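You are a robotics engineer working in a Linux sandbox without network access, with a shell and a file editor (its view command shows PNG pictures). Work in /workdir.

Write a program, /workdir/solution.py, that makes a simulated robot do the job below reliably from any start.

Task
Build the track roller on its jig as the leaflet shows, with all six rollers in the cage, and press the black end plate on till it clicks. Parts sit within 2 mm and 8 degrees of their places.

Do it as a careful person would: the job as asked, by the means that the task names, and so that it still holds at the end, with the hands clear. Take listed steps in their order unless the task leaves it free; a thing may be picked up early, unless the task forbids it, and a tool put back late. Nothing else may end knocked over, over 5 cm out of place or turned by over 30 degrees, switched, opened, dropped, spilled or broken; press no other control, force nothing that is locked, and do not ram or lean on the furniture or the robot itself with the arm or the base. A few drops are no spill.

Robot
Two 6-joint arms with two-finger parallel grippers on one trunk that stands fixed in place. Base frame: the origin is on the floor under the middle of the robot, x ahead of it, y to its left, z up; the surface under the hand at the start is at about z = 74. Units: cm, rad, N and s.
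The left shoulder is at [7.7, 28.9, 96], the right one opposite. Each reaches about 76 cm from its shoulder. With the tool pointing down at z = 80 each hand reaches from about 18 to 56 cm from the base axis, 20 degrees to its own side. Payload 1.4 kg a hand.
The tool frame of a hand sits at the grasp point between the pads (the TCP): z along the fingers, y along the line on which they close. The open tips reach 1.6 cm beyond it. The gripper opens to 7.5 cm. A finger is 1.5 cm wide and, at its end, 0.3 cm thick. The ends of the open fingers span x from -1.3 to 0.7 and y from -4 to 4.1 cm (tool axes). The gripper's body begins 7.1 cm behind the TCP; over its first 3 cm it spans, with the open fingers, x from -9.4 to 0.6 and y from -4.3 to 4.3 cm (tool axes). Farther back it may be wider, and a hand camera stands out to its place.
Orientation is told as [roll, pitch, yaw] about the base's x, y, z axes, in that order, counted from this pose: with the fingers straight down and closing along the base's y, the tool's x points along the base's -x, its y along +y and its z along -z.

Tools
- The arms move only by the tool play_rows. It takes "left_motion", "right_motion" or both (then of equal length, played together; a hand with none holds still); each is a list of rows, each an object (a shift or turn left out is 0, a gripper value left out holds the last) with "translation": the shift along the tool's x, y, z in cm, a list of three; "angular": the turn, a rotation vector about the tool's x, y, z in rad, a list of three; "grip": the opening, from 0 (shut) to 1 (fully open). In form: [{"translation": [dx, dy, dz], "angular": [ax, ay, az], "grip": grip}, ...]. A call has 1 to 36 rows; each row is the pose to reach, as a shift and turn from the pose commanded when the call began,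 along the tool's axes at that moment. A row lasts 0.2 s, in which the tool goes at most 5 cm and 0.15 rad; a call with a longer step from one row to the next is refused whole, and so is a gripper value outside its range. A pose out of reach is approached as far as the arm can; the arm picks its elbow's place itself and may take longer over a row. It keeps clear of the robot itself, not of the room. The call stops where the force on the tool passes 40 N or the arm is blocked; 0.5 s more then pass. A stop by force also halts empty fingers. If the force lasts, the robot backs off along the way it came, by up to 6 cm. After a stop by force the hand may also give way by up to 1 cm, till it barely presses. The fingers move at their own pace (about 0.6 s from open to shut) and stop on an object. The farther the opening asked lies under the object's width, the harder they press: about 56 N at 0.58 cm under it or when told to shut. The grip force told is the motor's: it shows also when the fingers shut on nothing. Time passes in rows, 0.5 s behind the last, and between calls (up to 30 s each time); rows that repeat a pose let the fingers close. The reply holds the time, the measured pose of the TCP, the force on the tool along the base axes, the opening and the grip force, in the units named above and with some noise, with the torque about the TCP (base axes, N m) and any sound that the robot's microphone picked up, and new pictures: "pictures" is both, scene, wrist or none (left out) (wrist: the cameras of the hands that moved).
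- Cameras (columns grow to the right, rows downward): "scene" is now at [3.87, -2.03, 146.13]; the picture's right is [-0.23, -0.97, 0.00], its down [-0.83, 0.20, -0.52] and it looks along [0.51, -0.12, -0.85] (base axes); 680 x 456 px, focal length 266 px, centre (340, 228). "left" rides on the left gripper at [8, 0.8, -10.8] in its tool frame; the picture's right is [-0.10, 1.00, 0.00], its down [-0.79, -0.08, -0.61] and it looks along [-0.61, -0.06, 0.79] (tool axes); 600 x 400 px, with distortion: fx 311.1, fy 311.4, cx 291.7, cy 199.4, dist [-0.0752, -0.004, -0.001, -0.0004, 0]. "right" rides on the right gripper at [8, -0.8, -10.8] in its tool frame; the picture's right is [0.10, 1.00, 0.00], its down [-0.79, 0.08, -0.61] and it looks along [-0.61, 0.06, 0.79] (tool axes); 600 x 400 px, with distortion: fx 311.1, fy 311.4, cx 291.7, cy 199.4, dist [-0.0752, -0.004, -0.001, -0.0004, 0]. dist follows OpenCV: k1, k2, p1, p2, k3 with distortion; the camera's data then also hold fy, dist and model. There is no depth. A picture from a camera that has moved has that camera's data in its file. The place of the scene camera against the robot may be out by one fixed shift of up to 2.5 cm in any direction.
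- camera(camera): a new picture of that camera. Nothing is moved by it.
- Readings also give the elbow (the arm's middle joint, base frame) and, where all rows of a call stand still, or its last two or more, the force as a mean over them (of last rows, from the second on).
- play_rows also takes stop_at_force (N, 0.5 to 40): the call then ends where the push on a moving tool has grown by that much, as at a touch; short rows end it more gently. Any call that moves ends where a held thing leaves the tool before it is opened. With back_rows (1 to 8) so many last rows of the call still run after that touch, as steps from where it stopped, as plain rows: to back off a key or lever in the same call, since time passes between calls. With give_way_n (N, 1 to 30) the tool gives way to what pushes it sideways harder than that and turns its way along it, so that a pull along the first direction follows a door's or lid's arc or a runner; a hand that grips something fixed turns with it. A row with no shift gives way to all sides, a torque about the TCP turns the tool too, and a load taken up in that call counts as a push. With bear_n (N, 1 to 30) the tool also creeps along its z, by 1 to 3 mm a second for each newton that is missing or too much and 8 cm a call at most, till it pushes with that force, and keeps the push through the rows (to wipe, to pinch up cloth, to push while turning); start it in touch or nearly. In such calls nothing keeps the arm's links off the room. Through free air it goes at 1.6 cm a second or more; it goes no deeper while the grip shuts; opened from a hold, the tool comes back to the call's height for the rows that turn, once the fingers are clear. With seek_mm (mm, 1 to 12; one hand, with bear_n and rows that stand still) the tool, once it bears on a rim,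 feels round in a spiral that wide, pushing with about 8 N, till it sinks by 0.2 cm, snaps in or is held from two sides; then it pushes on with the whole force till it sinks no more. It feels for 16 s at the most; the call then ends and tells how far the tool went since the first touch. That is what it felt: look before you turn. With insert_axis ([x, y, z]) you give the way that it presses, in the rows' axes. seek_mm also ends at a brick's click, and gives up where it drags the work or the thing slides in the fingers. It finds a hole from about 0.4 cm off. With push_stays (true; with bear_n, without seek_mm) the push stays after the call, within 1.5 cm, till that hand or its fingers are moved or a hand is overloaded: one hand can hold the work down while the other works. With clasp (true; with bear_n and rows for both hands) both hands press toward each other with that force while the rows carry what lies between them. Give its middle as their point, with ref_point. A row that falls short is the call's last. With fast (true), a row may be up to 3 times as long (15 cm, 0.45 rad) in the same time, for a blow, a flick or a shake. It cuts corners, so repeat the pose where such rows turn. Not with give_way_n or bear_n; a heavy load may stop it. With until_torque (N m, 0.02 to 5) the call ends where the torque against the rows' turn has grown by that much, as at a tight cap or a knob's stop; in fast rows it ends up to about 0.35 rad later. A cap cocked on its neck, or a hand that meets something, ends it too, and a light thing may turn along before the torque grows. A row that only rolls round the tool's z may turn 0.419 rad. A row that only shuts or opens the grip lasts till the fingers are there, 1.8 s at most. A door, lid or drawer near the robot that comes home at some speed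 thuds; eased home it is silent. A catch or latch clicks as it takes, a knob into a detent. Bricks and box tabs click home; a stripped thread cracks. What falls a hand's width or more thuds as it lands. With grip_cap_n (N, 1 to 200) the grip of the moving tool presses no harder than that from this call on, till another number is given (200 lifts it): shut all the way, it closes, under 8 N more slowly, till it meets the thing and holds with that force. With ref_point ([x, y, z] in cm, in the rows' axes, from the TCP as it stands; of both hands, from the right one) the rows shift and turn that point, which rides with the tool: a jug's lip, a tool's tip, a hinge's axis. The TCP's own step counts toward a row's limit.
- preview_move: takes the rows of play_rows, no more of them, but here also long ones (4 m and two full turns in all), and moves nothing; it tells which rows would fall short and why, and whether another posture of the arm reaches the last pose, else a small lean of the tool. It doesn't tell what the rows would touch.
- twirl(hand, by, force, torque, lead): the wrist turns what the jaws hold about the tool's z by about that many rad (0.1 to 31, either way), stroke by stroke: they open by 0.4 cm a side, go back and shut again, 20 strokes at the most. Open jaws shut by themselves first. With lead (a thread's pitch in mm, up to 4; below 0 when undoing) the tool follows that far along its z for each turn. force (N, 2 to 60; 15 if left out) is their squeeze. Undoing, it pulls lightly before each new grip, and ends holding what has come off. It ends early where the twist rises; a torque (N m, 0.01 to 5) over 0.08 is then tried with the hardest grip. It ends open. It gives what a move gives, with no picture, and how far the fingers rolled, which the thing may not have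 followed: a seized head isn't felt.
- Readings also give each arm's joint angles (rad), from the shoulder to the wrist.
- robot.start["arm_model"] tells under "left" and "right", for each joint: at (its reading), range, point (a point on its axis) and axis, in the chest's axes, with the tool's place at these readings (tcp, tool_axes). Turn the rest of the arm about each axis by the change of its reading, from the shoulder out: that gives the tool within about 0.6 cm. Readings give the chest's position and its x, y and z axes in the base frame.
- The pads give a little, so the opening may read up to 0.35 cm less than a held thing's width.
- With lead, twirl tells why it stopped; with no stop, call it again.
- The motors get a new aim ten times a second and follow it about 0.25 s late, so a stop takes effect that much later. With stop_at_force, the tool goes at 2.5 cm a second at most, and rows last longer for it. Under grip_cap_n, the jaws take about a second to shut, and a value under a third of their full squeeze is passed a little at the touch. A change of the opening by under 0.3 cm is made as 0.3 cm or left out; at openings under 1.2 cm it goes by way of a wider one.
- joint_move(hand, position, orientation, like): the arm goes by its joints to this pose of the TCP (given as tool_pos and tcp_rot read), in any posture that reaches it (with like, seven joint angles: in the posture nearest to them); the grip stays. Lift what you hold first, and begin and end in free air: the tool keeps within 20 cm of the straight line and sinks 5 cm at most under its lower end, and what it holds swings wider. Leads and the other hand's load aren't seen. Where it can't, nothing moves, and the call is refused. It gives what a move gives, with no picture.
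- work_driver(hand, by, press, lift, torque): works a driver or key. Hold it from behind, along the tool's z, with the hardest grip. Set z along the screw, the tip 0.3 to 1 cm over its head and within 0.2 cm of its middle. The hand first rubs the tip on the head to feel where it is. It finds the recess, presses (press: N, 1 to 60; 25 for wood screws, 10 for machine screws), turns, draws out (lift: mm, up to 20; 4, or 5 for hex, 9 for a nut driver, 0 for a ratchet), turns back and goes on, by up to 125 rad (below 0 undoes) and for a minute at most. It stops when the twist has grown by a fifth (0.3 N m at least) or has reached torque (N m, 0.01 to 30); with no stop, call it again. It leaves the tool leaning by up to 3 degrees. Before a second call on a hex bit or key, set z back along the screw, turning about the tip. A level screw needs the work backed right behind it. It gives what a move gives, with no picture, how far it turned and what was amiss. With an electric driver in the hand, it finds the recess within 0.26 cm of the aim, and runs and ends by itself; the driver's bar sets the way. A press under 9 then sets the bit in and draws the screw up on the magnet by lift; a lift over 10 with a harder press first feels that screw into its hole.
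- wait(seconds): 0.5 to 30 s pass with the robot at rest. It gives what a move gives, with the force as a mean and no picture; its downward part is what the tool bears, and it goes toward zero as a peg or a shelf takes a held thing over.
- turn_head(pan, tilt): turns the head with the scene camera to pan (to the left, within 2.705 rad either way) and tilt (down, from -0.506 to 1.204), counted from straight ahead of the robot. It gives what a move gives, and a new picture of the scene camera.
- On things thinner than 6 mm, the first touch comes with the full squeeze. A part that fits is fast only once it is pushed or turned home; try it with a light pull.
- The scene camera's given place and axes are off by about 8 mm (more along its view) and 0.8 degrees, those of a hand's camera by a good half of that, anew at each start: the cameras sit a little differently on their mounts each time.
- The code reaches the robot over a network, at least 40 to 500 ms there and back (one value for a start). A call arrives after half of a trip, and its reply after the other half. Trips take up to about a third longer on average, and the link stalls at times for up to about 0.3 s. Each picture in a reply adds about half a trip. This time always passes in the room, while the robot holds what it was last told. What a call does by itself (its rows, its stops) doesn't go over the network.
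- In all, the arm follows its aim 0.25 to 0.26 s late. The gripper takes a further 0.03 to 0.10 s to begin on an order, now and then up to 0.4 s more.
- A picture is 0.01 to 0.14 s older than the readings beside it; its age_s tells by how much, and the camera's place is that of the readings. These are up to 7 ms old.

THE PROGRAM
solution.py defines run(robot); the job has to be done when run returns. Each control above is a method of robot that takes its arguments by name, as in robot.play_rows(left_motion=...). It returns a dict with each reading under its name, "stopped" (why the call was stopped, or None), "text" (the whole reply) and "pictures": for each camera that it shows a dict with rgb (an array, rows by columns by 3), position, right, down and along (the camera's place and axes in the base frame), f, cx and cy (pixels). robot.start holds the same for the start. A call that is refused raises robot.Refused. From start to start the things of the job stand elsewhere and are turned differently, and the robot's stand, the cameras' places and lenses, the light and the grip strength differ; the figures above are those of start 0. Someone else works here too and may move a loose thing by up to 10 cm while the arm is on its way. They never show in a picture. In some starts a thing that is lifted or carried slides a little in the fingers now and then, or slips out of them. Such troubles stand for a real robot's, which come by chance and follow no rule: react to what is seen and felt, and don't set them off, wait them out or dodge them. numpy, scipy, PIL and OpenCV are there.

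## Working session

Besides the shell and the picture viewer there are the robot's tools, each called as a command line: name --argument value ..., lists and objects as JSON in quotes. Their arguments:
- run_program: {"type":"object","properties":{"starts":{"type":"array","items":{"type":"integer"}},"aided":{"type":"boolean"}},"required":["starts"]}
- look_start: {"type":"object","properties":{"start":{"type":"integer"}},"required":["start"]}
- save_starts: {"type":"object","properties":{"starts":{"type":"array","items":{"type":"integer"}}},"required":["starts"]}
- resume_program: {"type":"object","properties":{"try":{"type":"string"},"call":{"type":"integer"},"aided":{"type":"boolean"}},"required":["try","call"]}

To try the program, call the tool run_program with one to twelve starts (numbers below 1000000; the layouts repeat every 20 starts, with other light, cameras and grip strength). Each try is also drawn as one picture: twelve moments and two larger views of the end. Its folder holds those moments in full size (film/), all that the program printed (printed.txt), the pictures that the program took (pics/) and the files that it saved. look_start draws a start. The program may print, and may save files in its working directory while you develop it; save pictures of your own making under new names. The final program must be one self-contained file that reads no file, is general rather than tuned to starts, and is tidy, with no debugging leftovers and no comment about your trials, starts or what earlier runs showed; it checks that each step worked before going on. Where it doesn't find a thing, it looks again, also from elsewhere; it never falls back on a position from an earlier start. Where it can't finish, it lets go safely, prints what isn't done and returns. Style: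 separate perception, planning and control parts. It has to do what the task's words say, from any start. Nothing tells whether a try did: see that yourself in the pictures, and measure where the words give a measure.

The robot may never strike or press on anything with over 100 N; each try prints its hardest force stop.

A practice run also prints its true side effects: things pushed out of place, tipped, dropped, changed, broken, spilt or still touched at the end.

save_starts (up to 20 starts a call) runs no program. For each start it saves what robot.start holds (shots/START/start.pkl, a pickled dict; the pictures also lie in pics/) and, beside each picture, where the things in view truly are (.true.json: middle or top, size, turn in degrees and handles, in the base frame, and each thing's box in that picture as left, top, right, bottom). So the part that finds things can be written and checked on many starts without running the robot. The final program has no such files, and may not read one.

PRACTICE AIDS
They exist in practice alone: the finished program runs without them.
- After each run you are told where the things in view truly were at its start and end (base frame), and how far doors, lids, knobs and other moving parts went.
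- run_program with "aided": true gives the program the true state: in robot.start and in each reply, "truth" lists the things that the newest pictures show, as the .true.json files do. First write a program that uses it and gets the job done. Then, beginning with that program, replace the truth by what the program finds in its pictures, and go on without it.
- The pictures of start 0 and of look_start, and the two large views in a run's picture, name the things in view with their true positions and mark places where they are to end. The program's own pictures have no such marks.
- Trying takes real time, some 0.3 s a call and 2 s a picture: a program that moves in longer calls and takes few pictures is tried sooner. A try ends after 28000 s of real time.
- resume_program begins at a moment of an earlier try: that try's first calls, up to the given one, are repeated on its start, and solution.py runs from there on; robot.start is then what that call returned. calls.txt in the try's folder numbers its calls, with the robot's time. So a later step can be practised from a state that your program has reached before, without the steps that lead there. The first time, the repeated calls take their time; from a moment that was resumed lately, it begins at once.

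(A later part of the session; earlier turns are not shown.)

```bash
cd /workdir; cat src/a_geometry.py src/b_view.py src/c_jig.py
```

```text
"""Builds the track roller on its jig: race, cage, tyre, six rollers, end plate.

Lengths are in cm and angles in rad. Poses are 4 x 4 matrices. The room's frame is
the base frame, tied to the jig, so that both arms and all cameras agree on it.
"""
from copy import copy
from dataclasses import dataclass
from functools import cached_property, partial
from itertools import product

import cv2
import numpy as np
from scipy import ndimage
from scipy.optimize import least_squares
from scipy.spatial.transform import Rotation

# ======================================================================================
# Geometry
# ======================================================================================

X, Y, Z = np.eye(3)
TABLE = 74.0
FINGERS_DOWN = np.diag([-1.0, 1.0, -1.0, 1.0])


def shift(offset):
    """The pose(s) that shift by offset."""
    offset = np.asarray(offset, float)
    pose = np.zeros(offset.shape[:-1] + (4, 4)) + np.eye(4)
    pose[..., :3, 3] = offset
    return pose


def turn(axis, angle):
    """The pose(s) that turn about coordinate axis 0, 1 or 2."""
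    angle = np.asarray(angle, float)
    pose = np.zeros(angle.shape + (4, 4)) + np.eye(4)
    i, j = (axis + 1) % 3, (axis + 2) % 3
    pose[..., i, i] = pose[..., j, j] = np.cos(angle)
    pose[..., j, i] = np.sin(angle)
    pose[..., i, j] = -np.sin(angle)
    return pose


def nudge(step):
    """The pose made of a shift, step[:3], and a rotation vector, step[3:]."""
    pose = shift(step[:3])
    pose[:3, :3] = cv2.Rodrigues(np.array(step[3:], float))[0]
    return pose


def swivel(point, rotation):
    """The pose that turns about a point."""
    return shift(point) @ rotation @ shift(-point)


def step_between(start, end):
    """The step for which start @ nudge(step) is end."""
    change = invert(start) @ end
    return np.r_[change[:3, 3], Rotation.from_matrix(change[:3, :3]).as_rotvec()]


def invert(pose):
    return np.linalg.inv(pose)


def carry(pose, points):
    """Points, given in the frame of pose, in the frame that pose is given in."""
    return np.asarray(points, float) @ pose[:3, :3].T + pose[:3, 3]


def carried(poses, points):
    """For each of many poses, the points that ride with it."""
    return points @ poses[:, :3, :3].swapaxes(1, 2) + place_of(poses)[:, None]


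def place_of(pose):
    return pose[..., :3, 3]


def heading_of(pose):
    return float(np.arctan2(pose[1, 0], pose[0, 0]))


def lean_of(pose):
    """The angle between the z axis of pose and the vertical."""
    return float(np.arccos(np.clip(pose[2, 2], -1, 1)))


def upright(point, yaw=0.0):
    return shift(point) @ turn(2, yaw)


def hand_pose(point, yaw, tilt):
    """The tool at point, fingers down, then tilted away from its camera and turned."""
    return shift(point) @ turn(2, yaw) @ turn(1, -np.asarray(tilt)) @ FINGERS_DOWN


def spoke(angle):
    """Level unit vector(s) at the given angle(s)."""
    angle = np.asarray(angle, float)
    return np.stack([np.cos(angle), np.sin(angle), np.zeros_like(angle)], -1)


def unit(vectors):
    return vectors / (np.linalg.norm(vectors, axis=-1, keepdims=True) + 1e-12)


def wrap(angle, period=2 * np.pi):
    return (angle + period / 2) % period - period / 2


def grid_of(*choices):
    """All combinations of the choices, as one flat array for each."""
    return [values.ravel() for values in np.meshgrid(*choices)]


def apart(a, b):
    """The level distance between points."""
    return np.linalg.norm(np.asarray(a)[..., :2] - np.asarray(b)[..., :2], axis=-1)


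def beyond_box(points, half):
    """How far points lie outside a level rectangle about the origin; below zero inside."""
    over = np.abs(np.asarray(points)[..., :2]) - half
    return np.linalg.norm(np.maximum(over, 0), axis=-1) + np.minimum(over.max(-1), 0)


class Kinematics:
    """One arm's chain. Its six angles count from the arm standing straight up."""

    AXES = (2, 1, 1, 1, 0, 2)
    REPORTED = [0, 1, 3, 4, 5, 6]
    LEAST_BEND = 0.47

    def __init__(self, start, side):
        model = start["arm_model"][side]
        chest = np.array(start["chest position"], float)
        points = np.array(model["point"])[self.REPORTED] + chest
        axes = unit(np.array(model["axis"])[self.REPORTED])
        tool = shift(chest + model["tcp"])
        tool[:3, :3] = Rotation.from_matrix(np.array(model["tool_axes"]).T).as_matrix()
        wrist = points[4] + axes[4] * ((points[5] - points[4]) @ axes[4])
        self.base = np.r_[points[0, :2], points[1, 2]]
        self.shoulder = float(apart(points[1], points[0]))
        self.upper = np.linalg.norm(points[2] - points[1])
        self.fore = np.linalg.norm(points[3] - points[2])
        self.link = np.linalg.norm(wrist - points[3])
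        self.wrist = carry(invert(tool), wrist)
        angles = self.angles(tool)
        frames = self.frames(angles)
        sense = np.array([np.sign(frames[j][:3, a] @ axes[j]) for j, a in enumerate(self.AXES)])
        room = (np.array(model["range"]) - np.array(model["at"])[:, None])[self.REPORTED]
        self.limits = np.sort(angles[:, None] + sense[:, None] * room, axis=1)
        self.limits[2, 0] = max(self.limits[2, 0], self.LEAST_BEND)

    def frames(self, angles):
        """The poses of the six joints and of the tool."""
        angles = np.asarray(angles, float)
        offsets = (self.base, self.shoulder * X, self.upper * Z, self.fore * Z,
                   self.link * Z, 0 * Z)
        pose, frames = np.eye(4), []
        for joint, (offset, axis) in enumerate(zip(offsets, self.AXES)):
            pose = pose @ shift(offset) @ turn(axis, angles[..., joint])
            frames.append(pose)
        return frames + [pose @ shift(-self.wrist)]

    def tool(self, angles):
        return self.frames(angles)[-1]

    def angles(self, tool):
        """The joint angles for the tool's pose(s); out of reach, the elbow is straight."""
        wrist = place_of(tool) + tool[..., :3, :3] @ self.wrist - self.base
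        swing = np.arctan2(wrist[..., 1], wrist[..., 0])
        local = turn(2, -swing) @ tool
        pitch = np.arctan2(local[..., 0, 2], local[..., 2, 2]) % (2 * np.pi)
        out = np.hypot(wrist[..., 0], wrist[..., 1]) - self.shoulder - self.link * np.sin(pitch)
        up = wrist[..., 2] - self.link * np.cos(pitch)
        cosine = (out**2 + up**2 - self.upper**2 - self.fore**2) / (2 * self.upper * self.fore)
        bend = np.arccos(np.clip(cosine, -1, 1))
        lift = np.arctan2(out, up) - np.arctan2(self.fore * np.sin(bend),
                                                self.upper + self.fore * np.cos(bend))
        sway = -np.arcsin(np.clip(local[..., 1, 2], -1, 1))
        roll = np.arctan2(local[..., 1, 0], local[..., 1, 1])
        return np.stack([swing, lift, bend, pitch - lift - bend, sway, roll], -1)

    def slack(self, angles):
        """How far the angles keep from the nearest joint limit; below zero beyond it."""
        return np.minimum(angles - self.limits[:, 0], self.limits[:, 1] - angles).min(-1)

    def weight_torques(self, angles):
        """Roughly what gravity asks of each joint, in N m."""
        frames = self.frames(angles)
        at = [place_of(frame) for frame in frames]
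        hand = place_of(frames[6] @ shift([-3.5, 0, -9]))
        masses = ((1, 1.4, (at[1] + at[2]) / 2), (2, 0.9, 0.4 * at[2] + 0.6 * at[3]),
                  (3, 0.4, at[4]), (4, 0.4, at[5]), (5, 0.7, hand))
        torques = np.zeros(np.shape(angles))
        for joint, axis in enumerate(self.AXES):
            for last, mass, centre in masses:
                if last >= joint:
                    moment = np.cross(centre - at[joint], -0.0981 * mass * Z)
                    torques[..., joint] += (moment * frames[joint][..., :3, axis]).sum(-1)
        return torques


# ======================================================================================
# Perception: pictures
# ======================================================================================


def stated_pose(picture):
    """The camera's pose as the robot states it."""
    pose = shift(picture["position"])
    axes = np.c_[picture["right"], picture["down"], picture["along"]]
    pose[:3, :3] = Rotation.from_matrix(axes).as_matrix()
    return pose


def wood_among(red, blue):
    """Which pixels show wood: the warmest colour, but for tape and brass, that is common."""
    warmth = np.log((red + 1) / (blue + 1))
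    lit = (red > 45) & (warmth < 1.0)
    if lit.sum() < 50:
        return red >= 0
    warmest = np.percentile(warmth[lit], 95)
    return lit & (np.abs(warmth - warmest + 0.07) < 0.13)


class View:
    """A picture and its camera, with the colours measured against the bench's wood.

    light: brightness, 1 on wood. cool: blue beyond the wood's share, 0 on wood in any
    shade, above 0 on steel, paper and the jig, below 0 on brass and tape. hue: the like,
    but regardless of brightness. green: beyond the wood's share. The blockers tell what
    stands in the camera's way.
    """

    def __init__(self, picture, pose, blockers=()):
        self.pose, self.blockers = pose, list(blockers)
        self.focal = np.array([picture["f"], picture.get("fy", picture["f"])], float)
        self.centre = np.array([picture["cx"], picture["cy"]], float) - 0.5
        self.lens = np.array(picture.get("dist", np.zeros(5)), float)
        rgb = np.asarray(picture["rgb"], np.float32)
        self.size = np.array(rgb.shape[1::-1])
        red, green, blue = rgb[::3, ::3].reshape(-1, 3).T
        wood = wood_among(red, blue)
        share = float(np.median(blue[wood] / (red[wood] + 1)))
        level = float(np.median(red[wood])) + 1
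        self.light = rgb.sum(-1) / (float(np.median((red + green + blue)[wood])) + 1)
        green = np.log((rgb[..., 1] + 12) / np.sqrt((rgb[..., 0] + 12) * (rgb[..., 2] + 12)))
        self.green = green - np.median(green[::3, ::3].ravel()[wood])
        self.cool = (rgb[..., 2] - share * rgb[..., 0]) / level
        self.hue = np.log((rgb[..., 2] + 12 * share) / (share * (rgb[..., 0] + 12)))

    @property
    def eye(self):
        return self.pose[:3, 3]

    @cached_property
    def steel(self):
        grey = ramp(-np.abs(ndimage.uniform_filter(self.green, 3) + 0.06), -0.3, -0.2)
        return ramp(self.hue, 0.15, 0.35) * ramp(-self.hue, -1.0, -0.85) * grey

    @cached_property
    def mirror(self):
        """Steel, also where it mirrors something black."""
        return np.maximum(self.steel, ramp(-self.light, -0.32, -0.2))

    @cached_property
    def brass(self):
        return ramp(-self.hue, 0.1, 0.3)

    @cached_property
    def foreign(self):
        """Neither wood nor yellow tape."""
        return ramp(self.hue, 0.18, 0.35)

    @cached_property
    def wood(self):
        return 1 - self.foreign

    @cached_property
    def shade(self):
        return -np.log(np.clip(self.light, 0.1, 1.3))

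    @cached_property
    def unblocked(self):
        """1 at the pixels that no blocker close to the camera covers."""
        spots = np.stack(np.meshgrid(*(np.arange(2, size, 4) for size in self.size)), -1)
        rays = np.dstack([(spots - self.centre) / self.focal, np.ones(spots.shape[:2])])
        points = carry(self.pose, rays[..., None, :] * np.arange(5, 15, 0.25)[:, None])
        covered = np.zeros(spots.shape[:2], bool)
        for contains in self.blockers:
            covered |= contains(points).any(-1)
        clear = ~ndimage.binary_dilation(covered, iterations=2)
        return cv2.resize(clear.astype(np.float32), tuple(self.size.tolist()))

    def pixels(self, points):
        local = (np.asarray(points, float) - self.eye) @ self.pose[:3, :3]
        x, y = (local[..., i] / np.maximum(local[..., 2], 1e-3) for i in (0, 1))
        k1, k2, p1, p2, k3 = self.lens
        r2 = np.minimum(x * x + y * y, 2.5)
        gain = 1 + r2 * (k1 + r2 * (k2 + r2 * k3))
        bent = (x * gain + 2 * p1 * x * y + p2 * (r2 + 2 * x * x),
                y * gain + 2 * p2 * x * y + p1 * (r2 + 2 * y * y))
        return np.stack(bent, -1) * self.focal + self.centre

    def shows(self, pixels, border=3):
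        return np.all((pixels >= border) & (pixels <= self.size - 1 - border), axis=-1)

    def has_clear(self, pixels):
        """1 at the pixels that lie in the picture and that no blocker covers."""
        return self.shows(pixels) * self.sample(self.unblocked, pixels)

    @staticmethod
    def sample(channel, pixels, smooth=cv2.INTER_LINEAR):
        spots = np.clip(pixels, -1e3, 1e4).astype(np.float32).reshape(-1, 2)
        count = len(spots)
        spots = np.resize(spots, (count // 1024 + 1, 1024, 2))
        values = cv2.remap(channel, spots, None, smooth, borderMode=cv2.BORDER_REPLICATE)
        return values.ravel()[:count].reshape(pixels.shape[:-1])


class Grid:
    """A square of cells on the bench."""

    def __init__(self, middle, reach, cell):
        self.cell = cell
        steps = np.arange(-round(reach / cell), round(reach / cell) + 1) * cell
        self.corner = np.asarray(middle, float)[:2] + steps[0]
        self.xy = np.stack(np.meshgrid(steps, steps, indexing="ij"), -1) + np.asarray(middle)[:2]

    def points(self, z):
        return np.dstack([self.xy, np.full(self.xy.shape[:2], z)])

    def lookup(self, values, points):
        index = np.rint((np.asarray(points)[..., :2] - self.corner) / self.cell).astype(int)
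        index = np.clip(index, 0, len(values) - 1)
        return values[index[..., 0], index[..., 1]]

    def mean_over(self, values, shape, reach):
        """For each cell, the mean of values over shape(x, y), laid around that cell."""
        offsets = Grid((0, 0), reach, self.cell).xy
        kernel = shape(offsets[..., 0], offsets[..., 1]).astype(np.float32)
        return cv2.filter2D(values.astype(np.float32), -1, kernel / kernel.sum())


def ramp(values, low, high):
    """0 up to low, 1 from high on."""
    return np.clip((values - low) / (high - low), 0, 1)


# ======================================================================================
# Perception: fitting outlines
# ======================================================================================

# An outline has a row for each point of an edge, in the thing's own frame: the point,
# the way along the edge, a way across it, the channel that shows it, and whether that
# channel rises (1) or falls (-1) across it, or may do either (0).
LIGHT, COOL, HUE = range(3)
FAINTEST = np.array([0.03, 0.015, 0.04])


def edge_rows(points, along, across, channel, sense):
    columns = np.broadcast_arrays(points, along, across)
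    return np.c_[np.hstack(columns), np.tile([channel, sense], (len(columns[0]), 1))]


def line_edge(start, end, across, channel, sense, count):
    points = np.linspace(start, end, 2 * count + 1)[1::2]
    return edge_rows(points, unit(np.subtract(end, start)), np.array(across, float), channel, sense)


def ring_edge(eye, radius, z, side, channel, sense, count=48, middle=(0, 0, 0)):
    """A level circle: its "near" or "far" side as seen from eye, or "all" of it."""
< truncated lines 377-398 >
...al[..., 2]
        return np.any([(radius >= inner) & (radius < outer) & (z > foot) & (z < top)
                       for inner, outer, foot, top in shape], axis=0)
    return contains


def in_sight(view, points, blockers):
    """Which points the camera sees past the blockers (tests like that of tubes)."""
    clear = view.shows(view.pixels(points))
    steps = np.r_[np.arange(0.2, 3, 0.1), np.arange(3, 22, 0.3)]
    to_eye = view.eye - points
    lengths = np.minimum(steps, np.linalg.norm(to_eye, axis=-1)[..., None] - 3)
    rays = points[..., None, :] + unit(to_eye)[..., None, :] * lengths[..., None]
    for contains in blockers:
        clear &= ~contains(rays).any(-1)
    return clear


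@dataclass
class Fit:
    pose: np.ndarray
    support: float = 0.0
    seen: float = 0.0
    doubt: np.ndarray = None


class OutlineFitter:
    """Finds the pose at which a thing's outline lies on the edges of a view."""

    def __init__(self, view, outline, body=(), blockers=()):
        self.view, self.outline, self.body = view, outline, body
        self.blockers = view.blockers + list(blockers)
        self.channels = (view.light, view.cool, view.hue)

    def lay_out(self, pose):
        """The rows in sight, their pixels, the way across them there, and their share."""
        rows = self.outline(carry(invert(pose), self.view.eye))
        blockers = self.blockers + ([tubes(pose, self.body)] if self.body else [])
        clear = in_sight(self.view, carry(pose, rows[:, :3]), blockers)
        rows = rows[clear]
        pixels, along, across = (self.view.pixels(carry(pose, rows[:, :3] + 0.01 * way))
                                 for way in (0, rows[:, 3:6], rows[:, 6:9]))
        normals = unit(along - pixels)[:, ::-1] * [1, -1]
        normals *= np.sign(((across - pixels) * normals).sum(1))[:, None]
        return rows, pixels, normals, clear.mean()

    def values(self, rows, pixels, smooth=cv2.INTER_LINEAR):
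        """Each row's channel at its pixels, in units of the faintest edge."""
        values = np.zeros(pixels.shape[:-1], np.float32)
        for index, channel in enumerate(self.channels):
            mine = rows[:, 9] == index
            if mine.any():
                values[mine] = View.sample(channel, pixels[mine], smooth) / FAINTEST[index]
        return values

    def search(self, pose, reach, heights):
        """The best shift of pose: within reach along its x and y, by heights along its z."""
        rows, _, normals, _ = self.lay_out(pose)
        if len(rows) < 6:
            return pose
        cell = max(1.5 * np.linalg.norm(place_of(pose) - self.view.eye) / self.view.focal[0],
                   reach / 22)
        offsets = Grid((0, 0), reach, cell).points(0).reshape(-1, 3)
        offsets = offsets[np.linalg.norm(offsets, axis=1) <= reach]
        offsets = np.vstack([offsets + height * Z for height in heights])
        spots = self.view.pixels(carry(pose, rows[:, None, :3] + offsets))
        across = 2.0 * normals[:, None]
        rise = self.values(rows, spots + across) - self.values(rows, spots - across)
        rise = np.where(rows[:, 10:] == 0, np.abs(rise) - 1.5, rise * rows[:, 10:])
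        return pose @ shift(offsets[np.argmax(np.tanh(rise / 6).sum(0))])

    def find_edges(self, rows, pixels, normals, window):
        """How far across each row the edge lies, in pixels, and how clear it is (0 to 1)."""
        steps = np.arange(-2 * window - 5, 2 * window + 5.1) / 2
        spots = pixels[:, None] + normals[:, None] * steps[:, None]
        profiles = self.values(rows, spots, cv2.INTER_CUBIC)
        slope = 2 * ndimage.gaussian_filter1d(profiles, 1.4, order=1)
        slope = np.where(rows[:, 10:] == 0, np.abs(slope), slope * rows[:, 10:])
        before, here, after = slope[:, 3:-5], slope[:, 4:-4], slope[:, 5:-3]
        peaks = np.where((here >= before) & (here > after), np.maximum(here, 0), 0)
        best = np.argmax(peaks * np.exp(-0.5 * (steps[4:-4] / window) ** 2), axis=1)
        before, here, after, peak = (a[np.arange(len(rows)), best]
                                     for a in (before, here, after, peaks))
        offset = (steps[4:-4][best]
                  + 0.25 * (before - after) / np.minimum(before - 2 * here + after, -1e-6))
        return np.where(peak > 0, offset, 0), ramp(peak, 0.4, 1.4)

    def refine(self, pose, guess, spread, windows):
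        """Pulls pose onto the edges; spread says how far each freedom may leave guess."""
        firmness = np.diag(1 / np.square(spread))
        for window in windows:
            rows, pixels, normals, seen = self.lay_out(pose)
            if len(rows) < 6:
                return Fit(guess)
            offsets, clarity = self.find_edges(rows, pixels, normals, window)
            points = rows[:, :3]
            pull = np.stack([((self.view.pixels(carry(pose, points + 1e-3 * way)) - pixels)
                              * normals).sum(1) / 1e-3 for way in (X, Y, Z)], 1)
            pull = np.c_[pull, np.cross(points, pull)]
            step = np.zeros(6)
            for scale in (1.0, 0.5, 0.3, 0.25):
                weights = clarity / (1 + ((offsets - pull @ step) / (scale * window)) ** 2) ** 2
                weights = weights / (0.35 * window) ** 2
                doubt = np.linalg.inv(pull.T @ (pull * weights[:, None]) + firmness)
                step = doubt @ (pull.T @ (weights * offsets) - firmness @ step_between(guess, pose))
            pose = pose @ nudge(step)
        support = np.mean(clarity * (np.abs(offsets - pull @ step) < 0.9))
        return Fit(pose, float(support), float(seen), doubt)

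    def fit(self, guess, spread, reach=0.0, heights=(0.0,), windows=(4, 3, 2, 2)):
        start = self.search(guess, reach, heights) if reach else guess
        return self.refine(start, guess, spread, windows)


# ======================================================================================
# Perception: the jig
# ======================================================================================

PLATE_TOP = TABLE + 0.8
PLATE_HALF = (4.55, 5.15)
WASHERS = np.array([(x, y, 0) for x in (-3.5, 3.5) for y in (-4.1, 4.1)])


def spot_jig(view, middle, reach):
    """The jig's rough pose (at the table's level), or None: a blue plate with a dark
    boss, on bare wood."""
    grid = Grid(middle, reach, 0.3)
    pixels = view.pixels(grid.points(PLATE_TOP))
    hue, light = view.sample(view.hue, pixels), view.sample(view.light, pixels)
    seen = view.shows(pixels)
    blue = ramp(hue, 0.7, 0.95) * seen
    wood = ramp(-np.abs(hue), -0.45, -0.25) * ramp(light, 0.2, 0.4) * seen
    boss = grid.mean_over(ramp(hue, 0.9, 1.3) + wood, lambda x, y: np.hypot(x, y) < 1.7, 2)
    best = (0.2, None)
    for yaw in np.radians(np.arange(-90, 90, 5)):
        def beyond(x, y):
            along, across = x * np.cos(yaw) + y * np.sin(yaw), y * np.cos(yaw) - x * np.sin(yaw)
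            return np.maximum(np.abs(along) - PLATE_HALF[0], np.abs(across) - PLATE_HALF[1])
        inside = grid.mean_over(
            blue, lambda x, y: ramp(-beyond(x, y), -0.3, 0.3) * (np.hypot(x, y) > 3.3), 9)
        around = grid.mean_over(
            wood - blue, lambda x, y: ramp(-np.abs(beyond(x, y) - 0.8), -1.0, -0.4), 9)
        score = inside * np.maximum(around, 0) * (1 - boss)
        cell = np.unravel_index(np.argmax(score), score.shape)
        if score[cell] > best[0]:
            best = (score[cell], upright(np.r_[grid.xy[cell], TABLE], yaw))
    return best[1]


JIG_BODY = ((0, 2.1, 0.8, 1.9), (0, 0.45, 1.9, 3.8))
BOLT_BODY = ((0, 0.85, 0, 0.97), (0, 0.6, 0, 1.4))


def off_bolts(jig, points):
    """The level distance from points to the nearest of the jig's bolts."""
    return np.min([apart(points, bolt) for bolt in carry(jig, WASHERS)], axis=0)


def jig_outline(eye):
    edges = [ring_edge(eye, 2.176, 0.8, "near", COOL, 1, 60),
             ring_edge(eye, 2.176, 1.92, "far", COOL, 1, 60)]
    for out, along, (depth, half) in ((X, Y, PLATE_HALF), (Y, X, PLATE_HALF[::-1])):
        for way in (out, -out):
            middle = way * (depth + 0.063 * (eye @ way > depth)) + 0.8 * Z
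            ends = 0.94 * half * along
            edges.append(line_edge(middle - ends, middle + ends, way, COOL, -1, 26))
    for washer in WASHERS:
        edges += [ring_edge(eye, 0.85, 0.8, "near", HUE, 1, 16, washer),
                  ring_edge(eye, 0.85, 0.97, "far", HUE, 1, 16, washer)]
    return np.vstack(edges)


def find_jig(view):
    """The jig's pose in a view of the whole bench, or None."""
    rough = spot_jig(view, (42, 0), 32)
    if rough is None:
        return None
    fitter = OutlineFitter(view, jig_outline, JIG_BODY)
    spread = [1, 1, 1.2, 0.01, 0.01, 0.1]
    fit = max((fitter.fit(rough @ turn(2, angle), spread, windows=(2, 2, 1.5, 1.5))
               for angle in (0, np.pi / 2)), key=lambda fit: fit.support)
    return fit.pose if fit.support > 0.55 else None


def sight_jig_roughly(view, jig, anywhere):
    """How the jig shows to a camera whose pose is only roughly known; None if it doesn't."""
    guess = spot_jig(view, place_of(jig), 14) if anywhere else jig
    if guess is None:
        return None
    guess = upright(place_of(guess),
                    heading_of(jig) + wrap(heading_of(guess) - heading_of(jig), np.pi / 2))
    fit = OutlineFitter(view, jig_outline, JIG_BODY).fit(
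        guess, [2, 2, 1.5, 0.06, 0.06, 0.08], 2.0, (-1, 0, 1), (8, 6, 4, 3, 2, 2))
    return fit if fit.support > 0.6 else None


# ======================================================================================
# Perception: the robot itself
# ======================================================================================

TIP = 1.6
TIP_FRONT, TIP_BACK = 0.6, -0.5
FULL_OPENING = 7.5
PLATFORM, PLATFORM_TOP = 16.0, 85.5


def finger_back(z):
    """The x of a finger's slanted edge."""
    return np.interp(z, [-4.7, -3.8, -2.7, TIP], [-9.4, -6.45, -4.95, TIP_BACK])


def finger_thickness(z):
    return np.interp(z, [-6.0, -2.0, TIP], [2.6, 1.0, 0.3])


def hand_blocker(tool, width, margin=0.15):
    """Tells of points whether they lie in the hand."""
    to_local = invert(tool)

    def contains(points):
        x, y, z = np.moveaxis(carry(to_local, points), -1, 0)
        depth = np.abs(y) - width / 2
        finger = ((z < TIP + margin) & (x > finger_back(z) - 1.5 * margin) & (depth > -margin)
                  & (depth < finger_thickness(z) + margin))
        return (x < TIP_FRONT + margin) & (finger | (z < -5.2) & (np.abs(y) < 7))
    return contains


def off_platform(points):
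    """How far points of the base frame keep from the slab that carries the arms."""
    return beyond_box(points[..., ::2] - (0, PLATFORM_TOP - 2.75), (PLATFORM, 2.75))


def fingers_outline(_eye):
    edges = []
    for out in (Y, -Y):
        front, back = (x * X + out * FULL_OPENING / 2 + TIP * Z for x in (TIP_FRONT, TIP_BACK))
        corner = front + 0.3 * out
        edges += [line_edge(front, back, -out, LIGHT, 1, 8),
                  line_edge(back, back + [-2.3, 0, -2.23] + 0.075 * out, -out, LIGHT, 1, 8),
                  line_edge(front + 0.07 * out, corner - 0.07 * out, X, LIGHT, 1, 5),
                  line_edge(corner, corner + 0.27 * out - 1.5 * Z, out, LIGHT, 1, 10)]
    return np.vstack(edges)


def find_fingers(pictures, mount):
    """The camera's true pose on the tool, from pictures of the open fingers, or None."""
    blend = dict(pictures[0], rgb=np.mean([picture["rgb"] for picture in pictures], axis=0))
    fit = OutlineFitter(View(blend, mount), fingers_outline).fit(
        np.eye(4), [0.5, 0.5, 0.5, 0.005, 0.005, 0.005], 1.6, np.arange(-1.2, 1.3, 0.3),
        (4, 3, 2, 2, 2))
    return invert(fit.pose) @ mount if fit.support > 0.7 else None


class ArmModel:
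    """Where a tool truly is at given motor angles, as learned from sights of the jig.

    The errors are, in order: joint offsets (6), joint sag under gravity (6), a shift of
    the arm's base (3), and a turn of the camera on its mount about the fingertips (3).
    origin: where the base frame lies in the room, going by the tool's readings.
    """

    USUAL = np.r_[np.zeros(9), 0.009, 0.006, np.zeros(7)]
    SPREAD = np.r_[0.02, 0.015, 0.02, 0.045, 0.035, 0.045, 1e-4, 0.001, 0.002, 0.005, 0.007, 1e-4,
                   1.8, 1.5, 0.5, 0.005, 0.005, 0.005]
    PLAY = np.diag(np.square([0.07, 0.07, 0.04, 0.004, 0.004, 0.004]))

    def __init__(self, kin, mount):
        self.kin, self.bare_mount = kin, mount
        self.errors = self.USUAL.copy()
        self.sights, self.origin = [], np.zeros(3)

    def mount(self, errors=None):
        twist = (self.errors if errors is None else errors)[15:]
        return swivel(TIP * Z, nudge(np.r_[0, 0, 0, twist])) @ self.bare_mount

    def bend(self, angles, errors, torques=None):
        torques = self.kin.weight_torques(angles) if torques is None else torques
        return errors[:6] + errors[6:12] * torques

    def tool(self, angles):
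        return shift(self.errors[12:15]) @ self.kin.tool(angles + self.bend(angles, self.errors))

    def camera(self, angles):
        return self.tool(angles) @ self.mount()

    def angles(self, tool):
        """The motor angles that truly put the tool at the given pose(s)."""
        true = self.kin.angles(shift(-self.errors[12:15]) @ tool)
        return true - self.bend(true - self.errors[:6], self.errors)

    def in_platform(self, points):
        return off_platform(points - self.origin) < 0.2

    def on_base(self, tools, points):
        """Where points that ride with the tool poses are in the base frame: truly, and as
        the motors reckon."""
        return np.stack([carried(tools, points) - self.origin,
                         carried(self.kin.tool(self.angles(tools)), points)])

    def learn(self, angles, jig, fit):
        """Takes in that the camera, posed by this model, saw the jig as fit says."""
        weight = np.linalg.cholesky(np.linalg.inv(fit.doubt + self.PLAY)).T
        self.sights.append((angles, invert(self.camera(angles)) @ fit.pose, weight))
        angles, seen, weights = (np.array(column) for column in zip(*self.sights))
        torques = self.kin.weight_torques(angles)

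        def misfit(scaled):
            errors = self.USUAL + scaled * self.SPREAD
            tools = self.kin.tool(angles + self.bend(angles, errors, torques))
            off = invert(jig) @ shift(errors[12:15]) @ tools @ self.mount(errors) @ seen
            steps = np.c_[place_of(off), Rotation.from_matrix(off[:, :3, :3]).as_rotvec()]
            return np.r_[np.einsum("nij,nj->ni", weights, steps).ravel(), scaled]
        best = least_squares(misfit, (self.errors - self.USUAL) / self.SPREAD, loss="soft_l1",
                             f_scale=2.5)
        self.errors = self.USUAL + best.x * self.SPREAD
        self.origin = place_of(self.tool(angles) - self.kin.tool(angles)).mean(0)
```

```bash
cd /workdir; cat src/d_parts.py src/e1_survey.py
```

```text
# ======================================================================================
# Perception: the parts
# ======================================================================================

# A part's frame lies in the middle of its underside, with z along its axis. The cage's
# x points at a pocket.


def either_way(make_edge):
    """An edge whose background is unknown: it may show in brightness or in hue."""
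    return np.vstack([make_edge(LIGHT, 0), make_edge(COOL, 0)])


def race_outline(eye):
    return np.vstack([either_way(lambda *look: ring_edge(eye, 2.585, 0.48, "all", *look, 60)),
                      ring_edge(eye, 2.59, 0.02, "near", LIGHT, 0, 40),
                      ring_edge(eye, 0.49, 3.65, "all", LIGHT, 1, 40)])


PRONGS = turn(2, (np.arange(6) + 0.5) * np.pi / 3)
PRONG_WAIST = np.array([(2.15, 0.38, 1.45), (2.15, -0.38, 1.45), (1.25, 0, 1.45)])
PRONG_TIP = np.array([(2.1, 0.25, 1.8), (2.1, -0.25, 1.8), (1.42, 0, 1.8)])


def cage_outline(eye):
    edges = [ring_edge(eye, 1.1, 0.3, "near", COOL, -1, 36),
             ring_edge(eye, 1.1, 0, "far", COOL, -1, 36),
             ring_edge(eye, 2.24, 0, "near", COOL, 1), ring_edge(eye, 2.24, 0.28, "far", COOL, 1)]
    for waist, tip in zip(carried(PRONGS, PRONG_WAIST), carried(PRONGS, PRONG_TIP)):
        for k in range(3):
            out = np.cross(Z, tip[k] - tip[k - 1])
            edges += [line_edge(tip[k - 1], tip[k], out, LIGHT, 0, 2),
                      line_edge(waist[k] - 1.1 * Z, waist[k],
                                np.cross(Z, eye - waist[k]), LIGHT, 0, 3)]
            if k != 1:
                edges.append(line_edge(waist[k - 1], waist[k], out, LIGHT, 0, 2))
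    return np.vstack(edges)


def prong_tips_outline(_eye):
    """What shows of the cage inside the tyre."""
    return np.vstack([line_edge(tip[2], tip[k], tip[k] - tip[1 - k], LIGHT, 0, 4)
                      for tip in carried(PRONGS, PRONG_TIP) for k in (0, 1)])


def tyre_outline(eye):
    return np.vstack([either_way(lambda *look: ring_edge(eye, 2.89, 2.32, "all", *look, 60)),
                      either_way(lambda *look: ring_edge(eye, 2.34, 2.29, "all", *look, 48))])


def end_plate_outline(eye):
    return np.vstack([ring_edge(eye, 1.5, 0.8, "all", LIGHT, 1),
                      ring_edge(eye, 1.7, 0.8, "all", LIGHT, -1),
                      ring_edge(eye, 2.58, 0.78, "far", LIGHT, 0),
                      ring_edge(eye, 2.58, 0.02, "near", LIGHT, 0)])


def roller_outline(eye):
    """The bevel round the top. At a slant, its near side shows as a bright band."""
    if np.hypot(*eye[:2]) < 0.3 * eye[2]:
        return either_way(lambda *look: ring_edge(eye, 0.59, 1.9, "all", *look, 24))
    return np.vstack([either_way(lambda *look: ring_edge(eye, 0.6, 1.9, "far", *look, 24)),
                      ring_edge(eye, 0.6, 1.9, "near", LIGHT, -1, 24),
                      ring_edge(eye, 0.5, 2.0, "near", LIGHT, 0, 24)])


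@dataclass(frozen=True)
class Kind:
    """A kind of part: its shape, how it is held, and how high it sits on the jig.

    body: its tubes (inner and outer radius, foot, top). rims: the circles (radius, height)
    that show as edges. grip_height: of the fingertips over its underside. waist: where on
    its axis it is gripped when it lies askew. facets: in how many equal steps round it the
    fingers may take hold (0 for anywhere). entry: the height at which its underside may
    first meet the work on the jig. fall: from how high it is let go there. topple: the lean
    at which it comes to rest if it is knocked over.
    """

    name: str
    outline: object
    body: tuple
    grip_width: float
    grip_height: float
    opening: float
    rims: tuple = ()
    waist: float = 0.0
    facets: int = 0
    entry: float = 0.0
    seat: float = 0.0
    fall: float = -0.1
    topple: float = np.inf

    @property
    def radius(self):
        return max(tube[1] for tube in self.body)

    @property
    def height(self):
        return max(tube[3] for tube in self.body)

    @property
    def core(self):
        """The body, a little shrunk, so that it doesn't hide its own edges."""
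        return tuple((inner + 0.1 * (inner > 0), outer - 0.1, foot + 0.08, top - 0.08)
                     for inner, outer, foot, top in self.body)

    @property
    def bulk(self):
        """Tubes that are mostly filled with the part's stuff."""
        return ((1.2, 2.15, 0, 1.4),) if self.outline is cage_outline else self.core

    @property
    def corners(self):
        return [(outer, z) for _, outer, foot, top in self.body for z in (foot, top)]

    @property
    def skin(self):
        """Points on the part's rims and in its walls."""
        walls = [((inner + outer) / 2, (foot + top) / 2) for inner, outer, foot, top in self.body]
        return np.vstack([radius * spoke(np.arange(12) * np.pi / 6) + z * Z
                          for radius, z in self.corners + walls])

    def contour(self, eye):
        """An outline that holds from every side."""
        return np.vstack([ring_edge(eye, radius, z, "all", LIGHT, 0, int(60 * radius))
                          for radius, z in self.rims]
                         + [wall_edges(eye, outer, foot, top, LIGHT, 0, int(10 * (top - foot)))
                            for _, outer, foot, top in self.body])


RACE = Kind("inner race", race_outline, body=((0, 2.6, 0, 0.5), (0, 1.0, 0, 2.9), (0, 0.8, 0, 3.7)),
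            rims=((2.6, 0), (2.6, 0.5), (1.0, 0.5), (1.0, 2.9), (0.8, 3.7), (0.49, 3.7), (0.49, 0)),
            grip_width=2.0, grip_height=1.3, opening=4.4,
            waist=0.25, entry=3.9, seat=2.0, topple=2.08)
CAGE = Kind("cage", cage_outline, body=((1.1, 2.25, 0, 0.3), (2.25, 2.25, 0, 1.8)),
            rims=((2.25, 0), (2.25, 0.3), (1.1, 0), (1.1, 0.3)),
            grip_width=4.3, grip_height=0.65, opening=6.0,
            waist=0.25, facets=6, entry=5.7, seat=2.5, topple=1.62)
TYRE = Kind("tyre", tyre_outline, body=((2.33, 2.95, 0, 2.35),),
            rims=((2.93, 0), (2.93, 2.35), (2.33, 0), (2.33, 2.35)),
            grip_width=5.9, grip_height=0.9, opening=7.5,
            waist=1.3, entry=4.5, seat=2.5, topple=np.pi / 2)
ROLLER = Kind("roller", roller_outline, body=((0, 0.6, 0, 2.0),), rims=((0.6, 0.05), (0.6, 1.95)),
              grip_width=1.2, grip_height=1.2, opening=2.7,
              waist=1.55, entry=4.9, seat=2.8, fall=1.05)
FALLEN_ROLLER = Kind("fallen roller", None, body=((0, 1.1, 0, 1.2),),
                     grip_width=1.2, grip_height=0.2, opening=2.7, facets=2)
END_PLATE = Kind("end plate", end_plate_outline, body=((0.85, 2.6, 0, 0.8),),
                 rims=((2.6, 0), (2.6, 0.8), (0.85, 0), (0.85, 0.8), (1.5, 0.8), (1.7, 0.8)),
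                 grip_width=5.2, grip_height=0.15, opening=6.9, waist=0.4, entry=5.7, seat=4.9)
PARTS = (RACE, CAGE, TYRE, ROLLER, END_PLATE)
PITCH_RADIUS = 1.66


@dataclass(eq=False)
class Thing:
    """A part on the bench or on the jig. A fallen roller's x lies along its axis.

    score: how much it looks like such a part. sure: it has been seen from close by.
    """

    kind: Kind
    pose: np.ndarray
    score: float = 1.0
    sure: bool = False

    @property
    def foot(self):
        return place_of(self.pose)

    @property
    def middle(self):
        return carry(self.pose, self.kind.height / 2 * Z)

    @property
    def askew(self):
        return lean_of(self.pose) > 0.15

    @property
    def part(self):
        """The kind of part it is, however it lies."""
        return ROLLER if self.kind is FALLEN_ROLLER else self.kind

    @property
    def as_part(self):
        """The thing as a part of that kind, with z along its axis."""
        if self.kind is not FALLEN_ROLLER:
            return self
        end = self.pose @ shift([-ROLLER.height / 2, 0, ROLLER.radius])
        return Thing(ROLLER, end @ turn(1, np.pi / 2))

    @property
    def claim(self):
        """Its claim to its spot. Bits of the larger parts may look like rollers."""
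        return 2.0 if self.sure else min(self.score, 0.62 if self.part is ROLLER else 1.0)


# ======================================================================================
# Perception: the bench
# ======================================================================================


class TopView:
    """Views of the bench, laid onto a grid at any height and blended."""

    def __init__(self, views, middle, reach, cell=0.2):
        self.views, self.grid, self.layers = views, Grid(middle, reach, cell), {}

    def layer(self, feature, height):
        if (feature, height) not in self.layers:
            total = count = 0
            for view in self.views:
                pixels = view.pixels(self.grid.points(TABLE + height))
                shown = view.has_clear(pixels)
                total = total + shown * view.sample(getattr(view, feature), pixels)
                count = count + shown
            self.layers[feature, height] = total / np.maximum(count, 1)
        return self.layers[feature, height]

    def in_plain_view(self, margin):
        """The cells that, with a margin round them, show in one of the views."""
        shown = np.zeros(self.grid.xy.shape[:2], bool)
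        for view in self.views:
            shown |= view.has_clear(view.pixels(self.grid.points(TABLE + 1))) > 0.5
        return ndimage.distance_transform_edt(shown) * self.grid.cell > margin

    def ring(self, feature, height, inner, outer, arc=(-np.pi, np.pi)):
        """For each cell, the feature's mean over a ring round it, or over an arc of that."""
        def shape(x, y):
            radius, angle = np.hypot(x, y), np.arctan2(y, x)
            return (radius >= inner) & (radius <= outer) & (angle >= arc[0]) & (angle <= arc[1])
        return self.grid.mean_over(self.layer(feature, height), shape, outer)

    def all_round(self, *ring):
        """Like ring, but of its faintest sixth."""
        return np.min([self.ring(*ring, (start, start + np.pi / 3))
                       for start in np.arange(-3, 3) * np.pi / 3], axis=0)

    def lone_disc(self, height):
        """For each cell, how much it looks like a roller's top with no more steel round it."""
        return self.ring("mirror", height, 0, 0.45) - 2 * self.ring("mirror", height, 0.85, 1.25)

    def likeness(self, kind):
        """For each cell, how much it looks as if such a part stood on the table there."""
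        ring, all_round = self.ring, self.all_round
        if kind is ROLLER:
            return ring("steel", 2.0, 0, 0.45) * ramp(-ring("foreign", 2.0, 1.1, 1.7), -0.5, -0.1)
        alone = ramp(ring("wood", 0.7, 3.5, 4.3), 0.3, 0.6)
        if kind is CAGE:
            brass = all_round("brass", 0.8, 1.2, 2.2) - ring("brass", 0.8, 3, 4) / 2
            return alone * ramp(brass, 0, 0.35)
        if kind is TYRE:
            return (alone * all_round("steel", 2.35, 2.45, 2.85)
                    * ramp(-ring("steel", 2.35, 0, 2), -0.8, -0.3))
        white_ring = ramp(ring("shade", 0.8, 2.0, 2.4) - ring("shade", 0.8, 1.45, 1.75), 0.15, 0.45)
        if kind is RACE:
            return (alone * all_round("steel", 0.5, 1.8, 2.4)
                    * (1 - ndimage.maximum_filter(white_ring, 5)))
        return (alone * white_ring * ramp(all_round("shade", 0.8, 2.0, 2.4), 0.1, 0.45)
                * ramp(ring("steel", 0.8, 1.2, 2.3), 0.25, 0.55))

    def peaks(self, kind, scores, least, height=0.0):
        """The things that the scores point at, the best first."""
        tops = (scores >= ndimage.maximum_filter(scores, 7)) & (scores > least)
        things = []
        for score, xy in sorted(zip(scores[tops], self.grid.xy[tops]), key=lambda top: -top[0]):
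            if all(apart(xy, thing.foot) > 2 * kind.radius for thing in things):
                things.append(Thing(kind, upright(np.r_[xy, TABLE + height]), float(score)))
        return things


BLOCK_HALF, BLOCK_HEIGHT = (4.0, 5.8), 1.2
BLOCK_HOLES = np.array([(x, y, 0) for x in (-2.1, 2.1) for y in (-4.0, 0, 4.0)])


def spot_block(above):
    """The pose of the wooden block, known by its six holes, or None."""
    darker = above.ring("shade", BLOCK_HEIGHT, 0, 0.5) - above.ring("shade", BLOCK_HEIGHT, 0.9, 1.4)
    filled = above.ring("steel", BLOCK_HEIGHT + 1, 0, 0.5)
    holes = (np.maximum(ramp(darker, 0, 0.4), filled)
             * (1 - above.ring("foreign", BLOCK_HEIGHT, 0.9, 2.5)) ** 3)
    best = (0.2, None)
    for yaw in np.radians(np.arange(-90, 90, 3)):
        marks = np.sort([np.roll(holes, -np.rint(hole[:2] / above.grid.cell).astype(int), (0, 1))
                         for hole in carry(turn(2, yaw), BLOCK_HOLES)], axis=0)[:4].mean(0)
        cell = np.unravel_index(np.argmax(marks), marks.shape)
        if marks[cell] > best[0]:
            best = (marks[cell], upright(np.r_[above.grid.xy[cell], TABLE], yaw))
    return best[1]


def spot_fallen_roller(view, point):
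    """The pose of a roller that lies on its side near point, or None: a steel oblong."""
    above = TopView([view], point, 3.0, 0.05)
    steel = above.layer("steel", point[2] - TABLE + 1.05) > 0.5
    patches, count = ndimage.label(ndimage.binary_opening(steel, iterations=3))
    for cells in sorted((above.grid.xy[patches == index + 1] for index in range(count)),
                        key=lambda cells: apart(cells.mean(0), point))[:1]:
        spreads, ways = np.linalg.eigh(np.cov(cells.T))
        breadth, length = np.sqrt(12 * spreads)
        if 1.5 < length < 2.6 and 0.45 < breadth < min(1.25, length / 1.55):
            across = ways[:, 0]
            to_eye = unit(view.eye - point)[:2] @ across
            middle = cells.mean(0) - 0.2 * to_eye * across
            return upright(np.r_[middle, point[2]], np.arctan2(ways[1, 1], ways[0, 1]))
    return None


@dataclass
class Solid:
    """An upright prism that stands on a rectangle widened by radius. Where a touch from
    above does no harm, the room over it counts several times."""

    pose: np.ndarray
    half: tuple
    radius: float
    top: float
    over: float = 1.0

    def beyond(self, points):
        return beyond_box(carry(invert(self.pose), points), self.half) - self.radius

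    def distance(self, points):
        return np.maximum(self.beyond(points), self.over * (points[..., 2] - self.top))


def overlap(one, other):
    return apart(one.foot, other.foot) < one.kind.radius + other.kind.radius - 0.3


class Bench:
    """What is known of the bench: the jig, the block, the parts, and what else is there.

    refuted: suspects that a close look didn't bear out, each with the camera's place.
    failures: the spots of parts that couldn't be taken, once for each attempt.
    lost: a part that left the fingers and hasn't been seen since, as it was last held.
    """

    def __init__(self, view, jig):
        self.jig, self.lost = jig, None
        self.loose, self.built, self.refuted, self.failures = [], [], [], []
        above = TopView([view], (44, 0), 48)
        self.grid = above.grid
        cells = self.grid.points(TABLE)
        hidden = cells[..., 0] < PLATFORM + 6
        foreign = above.layer("foreign", 0) * (apart(cells, self.axis) > 9)
        bulk = self.grid.mean_over(foreign, lambda x, y: np.hypot(x, y) < 4.5, 4.5) > 0.72
        self.scenery = (self.distance_to(bulk) < 2.8) & ~hidden
        self.block = spot_block(TopView([view], self.axis, 26))
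        self.survey(above)
        self.heights = self.other_heights(above, (foreign > 0.5) & ~hidden)

    @property
    def axis(self):
        return place_of(self.jig)

    @property
    def cage(self):
        return next(thing for thing in self.built if thing.kind is CAGE)

    def beyond_bay(self, points):
        """How far points lie beyond the tape lines that mark off this job's part of the bench."""
        return np.abs(carry(invert(self.jig), points)[..., 1]) - 25

    def in_range(self, points):
        """Where a part is looked for: between the robot and the leaflet, in or near the bay."""
        ahead = carry(invert(self.jig), points)[..., 0]
        return (points[..., 0] > PLATFORM) & (ahead < 24) & (self.beyond_bay(points) < 10)

    def beyond_block(self, points):
        if self.block is None:
            return np.full(np.shape(points)[:-1], np.inf)
        return beyond_box(carry(invert(self.block), points), BLOCK_HALF)

    def ground(self, point):
        """The point dropped onto what carries a part there: jig plate, block or table."""
        on_plate = beyond_box(carry(invert(self.jig), point), PLATE_HALF) < 0.2
        height = PLATE_TOP if on_plate else TABLE + BLOCK_HEIGHT * (self.beyond_block(point) < 0)
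        return np.r_[point[:2], height]

    def depths(self, points):
        """How deep points lie in the table, the block, the jig or the work; below zero outside."""
        heights = points[..., 2]
        on_plate = -beyond_box(carry(invert(self.jig), points), PLATE_HALF)
        depths = [TABLE - heights, np.minimum(on_plate, PLATE_TOP - heights),
                  np.minimum(-self.beyond_block(points), TABLE + BLOCK_HEIGHT - heights)]
        for pose, body in ([(self.jig, JIG_BODY)]
                           + [(pose, BOLT_BODY) for pose in self.jig @ shift(WASHERS)]
                           + [(thing.pose, thing.kind.body) for thing in self.built]):
            radius, z = apart(points, place_of(pose)), heights - pose[2, 3]
            depths += [np.min([outer - radius, radius - (inner or -outer), z - foot, top - z],
                              axis=0)
                       for inner, outer, foot, top in body]
        return np.max(depths, axis=0)

    def distance_to(self, cells):
        return ndimage.distance_transform_edt(~cells) * self.grid.cell

    def other_heights(self, above, foreign):
        """How high things may stand that are no part of the job. Leaflets lean back."""
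        cells = self.grid.points(TABLE)
        for thing in (thing for kind in PARTS for thing in self.likeliest(kind)):
            foreign &= apart(cells, thing.foot) > thing.kind.radius + 0.5 + 0.9 * thing.kind.height
        foreign = ndimage.binary_opening(foreign, iterations=2)
        pale = above.layer("steel", 0) * (above.layer("shade", 0) < -0.1)
        paper = self.scenery & (self.grid.mean_over(pale, lambda x, y: np.hypot(x, y) < 4, 4) > 0.2)
        slope = 2.2 * self.distance_to(~(self.scenery | foreign))
        leaflets = self.distance_to(paper) <= 2
        others = (self.distance_to(foreign & ~leaflets) < 0.8) | (self.beyond_bay(cells) > 3)
        return np.maximum(6.5 * others,
                          np.minimum(slope, 27) * (leaflets & (foreign | self.scenery)))

    def survey(self, above):
        """Notes what looks like a part on the table."""
        cells = above.grid.points(TABLE)
        plausible = (~self.grid.lookup(self.scenery, cells) & self.in_range(cells)
                     & (beyond_box(carry(invert(self.jig), cells), PLATE_HALF) > 0.5)
                     & above.in_plain_view(1.2))
        for kind in filter(self.missing, PARTS):
            for thing in above.peaks(kind, above.likeness(kind) * plausible, 0.3):
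                self.suspect(thing)

    def review(self, view, point):
        """Takes in a close view of a point's surroundings. Rollers suspected on bare wood go."""
        above = TopView([view], point, 16)
        bare = (above.in_plain_view(1.2)
                & (ndimage.maximum_filter(above.ring("mirror", 2.0, 0, 0.45), 9) < 0.2))
        self.loose = [thing for thing in self.loose if thing.sure or thing.kind is not ROLLER
                      or apart(thing.foot, point) > 9 or not above.grid.lookup(bare, thing.foot)]
        self.survey(above)

    def survey_jig(self, views):
        """Notes the rollers on and close to the jig, whose tops agree in many views."""
        above = TopView(views, self.axis, 10.0, 0.1)
        local = carry(invert(self.jig), above.grid.points(TABLE))
        beyond = beyond_box(local, PLATE_HALF)
        on_plate = ((beyond < 0.2) & (apart(local, 0 * Z) > (3.4 if self.built else 2.6))
                    & (off_bolts(np.eye(4), local) > 1.0))
        beside = (beyond > 0.4) & (beyond < 3.0)
        for kind, height, top, plausible in ((ROLLER, PLATE_TOP - TABLE, 2.8, on_plate),
                                             (ROLLER, 0, 2.0, beside),
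                                             (FALLEN_ROLLER, 0, 1.0, beside)):
            scores = above.ring("steel", top, 0, 0.4) - above.ring("steel", top, 0.9, 1.3)
            for thing in above.peaks(kind, scores * plausible, 0.45, height):
                if kind is ROLLER:
                    thing.score, thing.sure = 1.0, True
                    self.loose = [other for other in self.loose
                                  if other.part is not ROLLER
                                  or apart(other.foot, thing.foot) > 1.1]
                if not any(overlap(thing, other) and self.credit(other) > 0.5
                           for other in self.loose):
                    self.loose.append(thing)

    def suspect(self, thing):
        """Notes a thing, unless its spot is known to be taken or it has been noted before."""
        rivals = [other for other in self.loose
                  if overlap(thing, other) and (other.sure or other.part is thing.part)]
        if not any(other.sure or other.score > thing.score for other in rivals):
            self.loose = [other for other in self.loose if other not in rivals] + [thing]

    def credit(self, thing):
        """How likely a noted thing is to be the part that it looks like."""
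        credit = 0.8 ** self.failures_at(thing.foot)
        if thing.sure:
            return credit
        outdone = any(other.claim > thing.claim and overlap(thing, other) for other in self.loose)
        astray = ramp(self.beyond_bay(thing.foot), 0, 3)
        return (credit * thing.score * 0.6 ** len(self.vain_looks(thing)) * (1 - 0.5 * astray)
                * (0.3 if outdone else 1) * (0.45 if self.beyond_block(thing.foot) < 1.0 else 1))

    def failures_at(self, point):
        return sum(apart(foot, point) < 1.5 for foot in self.failures)

    def vain_looks(self, thing):
        """From where such a thing has been looked for at its spot, in vain."""
        return [eye for other, eye in self.refuted
                if other.part is thing.part and apart(other.foot, thing.foot) < 1.5]

    def missing(self, kind):
        """How many parts of the kind the work on the jig still lacks."""
        return (6 if kind is ROLLER else 1) - sum(thing.kind is kind for thing in self.built)

    def likeliest(self, kind):
        """The loose things most likely to be the missing parts of the kind."""
        things = [thing for thing in self.loose if thing.part is kind]
        return sorted(things, key=self.credit, reverse=True)[:self.missing(kind)]

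    def seats(self, kind):
        """The poses on the jig that wait for a part of the kind."""
        if kind is not ROLLER:
            return [self.jig @ upright(kind.seat * Z, np.pi / 6)]
        pockets = [upright(self.axis + ROLLER.seat * Z, heading_of(self.cage.pose) + k * np.pi / 3)
                   @ shift(PITCH_RADIUS * X) for k in range(6)]
        return [pocket for pocket in pockets if all(
            thing.kind is not ROLLER or apart(thing.foot, place_of(pocket)) > 0.8
            for thing in self.built)]

    def confirm(self, thing):
        """Takes a part as found by a close look, in place of whatever was suspected there."""
        self.loose = [other for other in self.loose if not overlap(thing, other)] + [thing]
        shadow = thing.kind.radius + 1.5 + 0.9 * thing.kind.height
        self.heights[(apart(self.grid.xy, thing.foot) < shadow) & ~self.scenery] = 0

    def forget(self, thing):
        self.loose = [other for other in self.loose if other is not thing]

    def lose(self, thing, offset=0 * Z):
        """Takes a thing as no longer where it was: it is to be looked for about offset away."""
        self.forget(thing)
        self.lost = Thing(thing.kind, shift(offset) @ thing.pose)

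    def build_in(self, thing):
        """Takes a part as seated on the jig."""
        foot = np.r_[(thing.foot if thing.kind is ROLLER else self.axis)[:2],
                     TABLE + thing.kind.seat]
        self.built.append(Thing(thing.kind, upright(foot, heading_of(thing.pose)), sure=True))
        self.lost = None
        self.loose = [other for other in self.loose
                      if self.missing(other.part) and apart(other.foot, self.axis) > 3]

    def turn_cage(self, angle):
        """Takes in that the cage has turned, and its rollers with it."""
        for thing in self.built:
            if thing.kind in (CAGE, ROLLER):
                thing.pose = swivel(self.axis, turn(2, angle)) @ thing.pose

    def obstacles(self):
        """The loose things that are likely to be real."""
        likely = [thing for kind in PARTS for thing in self.likeliest(kind)]
        return [thing for thing in self.loose
                if thing.sure or thing in likely or self.credit(thing) > 0.7]

    def solids(self, without=None):
        """What stands in a hand's way, other than the heights and the thing left out."""
        solids = [Solid(self.jig, PLATE_HALF, 0.15, PLATE_TOP),
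                  Solid(self.jig, (0, 0), 2.2, TABLE + 2.0),
                  Solid(self.jig, (0, 0), 0.5, TABLE + 3.9)]
        solids += [Solid(bolt, (0, 0), 0.8, TABLE + 1.5) for bolt in self.jig @ shift(WASHERS)]
        if self.block is not None:
            solids.append(Solid(self.block, BLOCK_HALF, 0.3, TABLE + BLOCK_HEIGHT))
        for thing in self.built + self.obstacles():
            if thing is not without:
                margin, over = (0, 4) if thing in self.built else (0.25, 1)
                solids += [Solid(thing.pose, (0, 0), outer + margin, thing.foot[2] + top, over)
                           for _, outer, _, top in thing.kind.body]
        return solids
```

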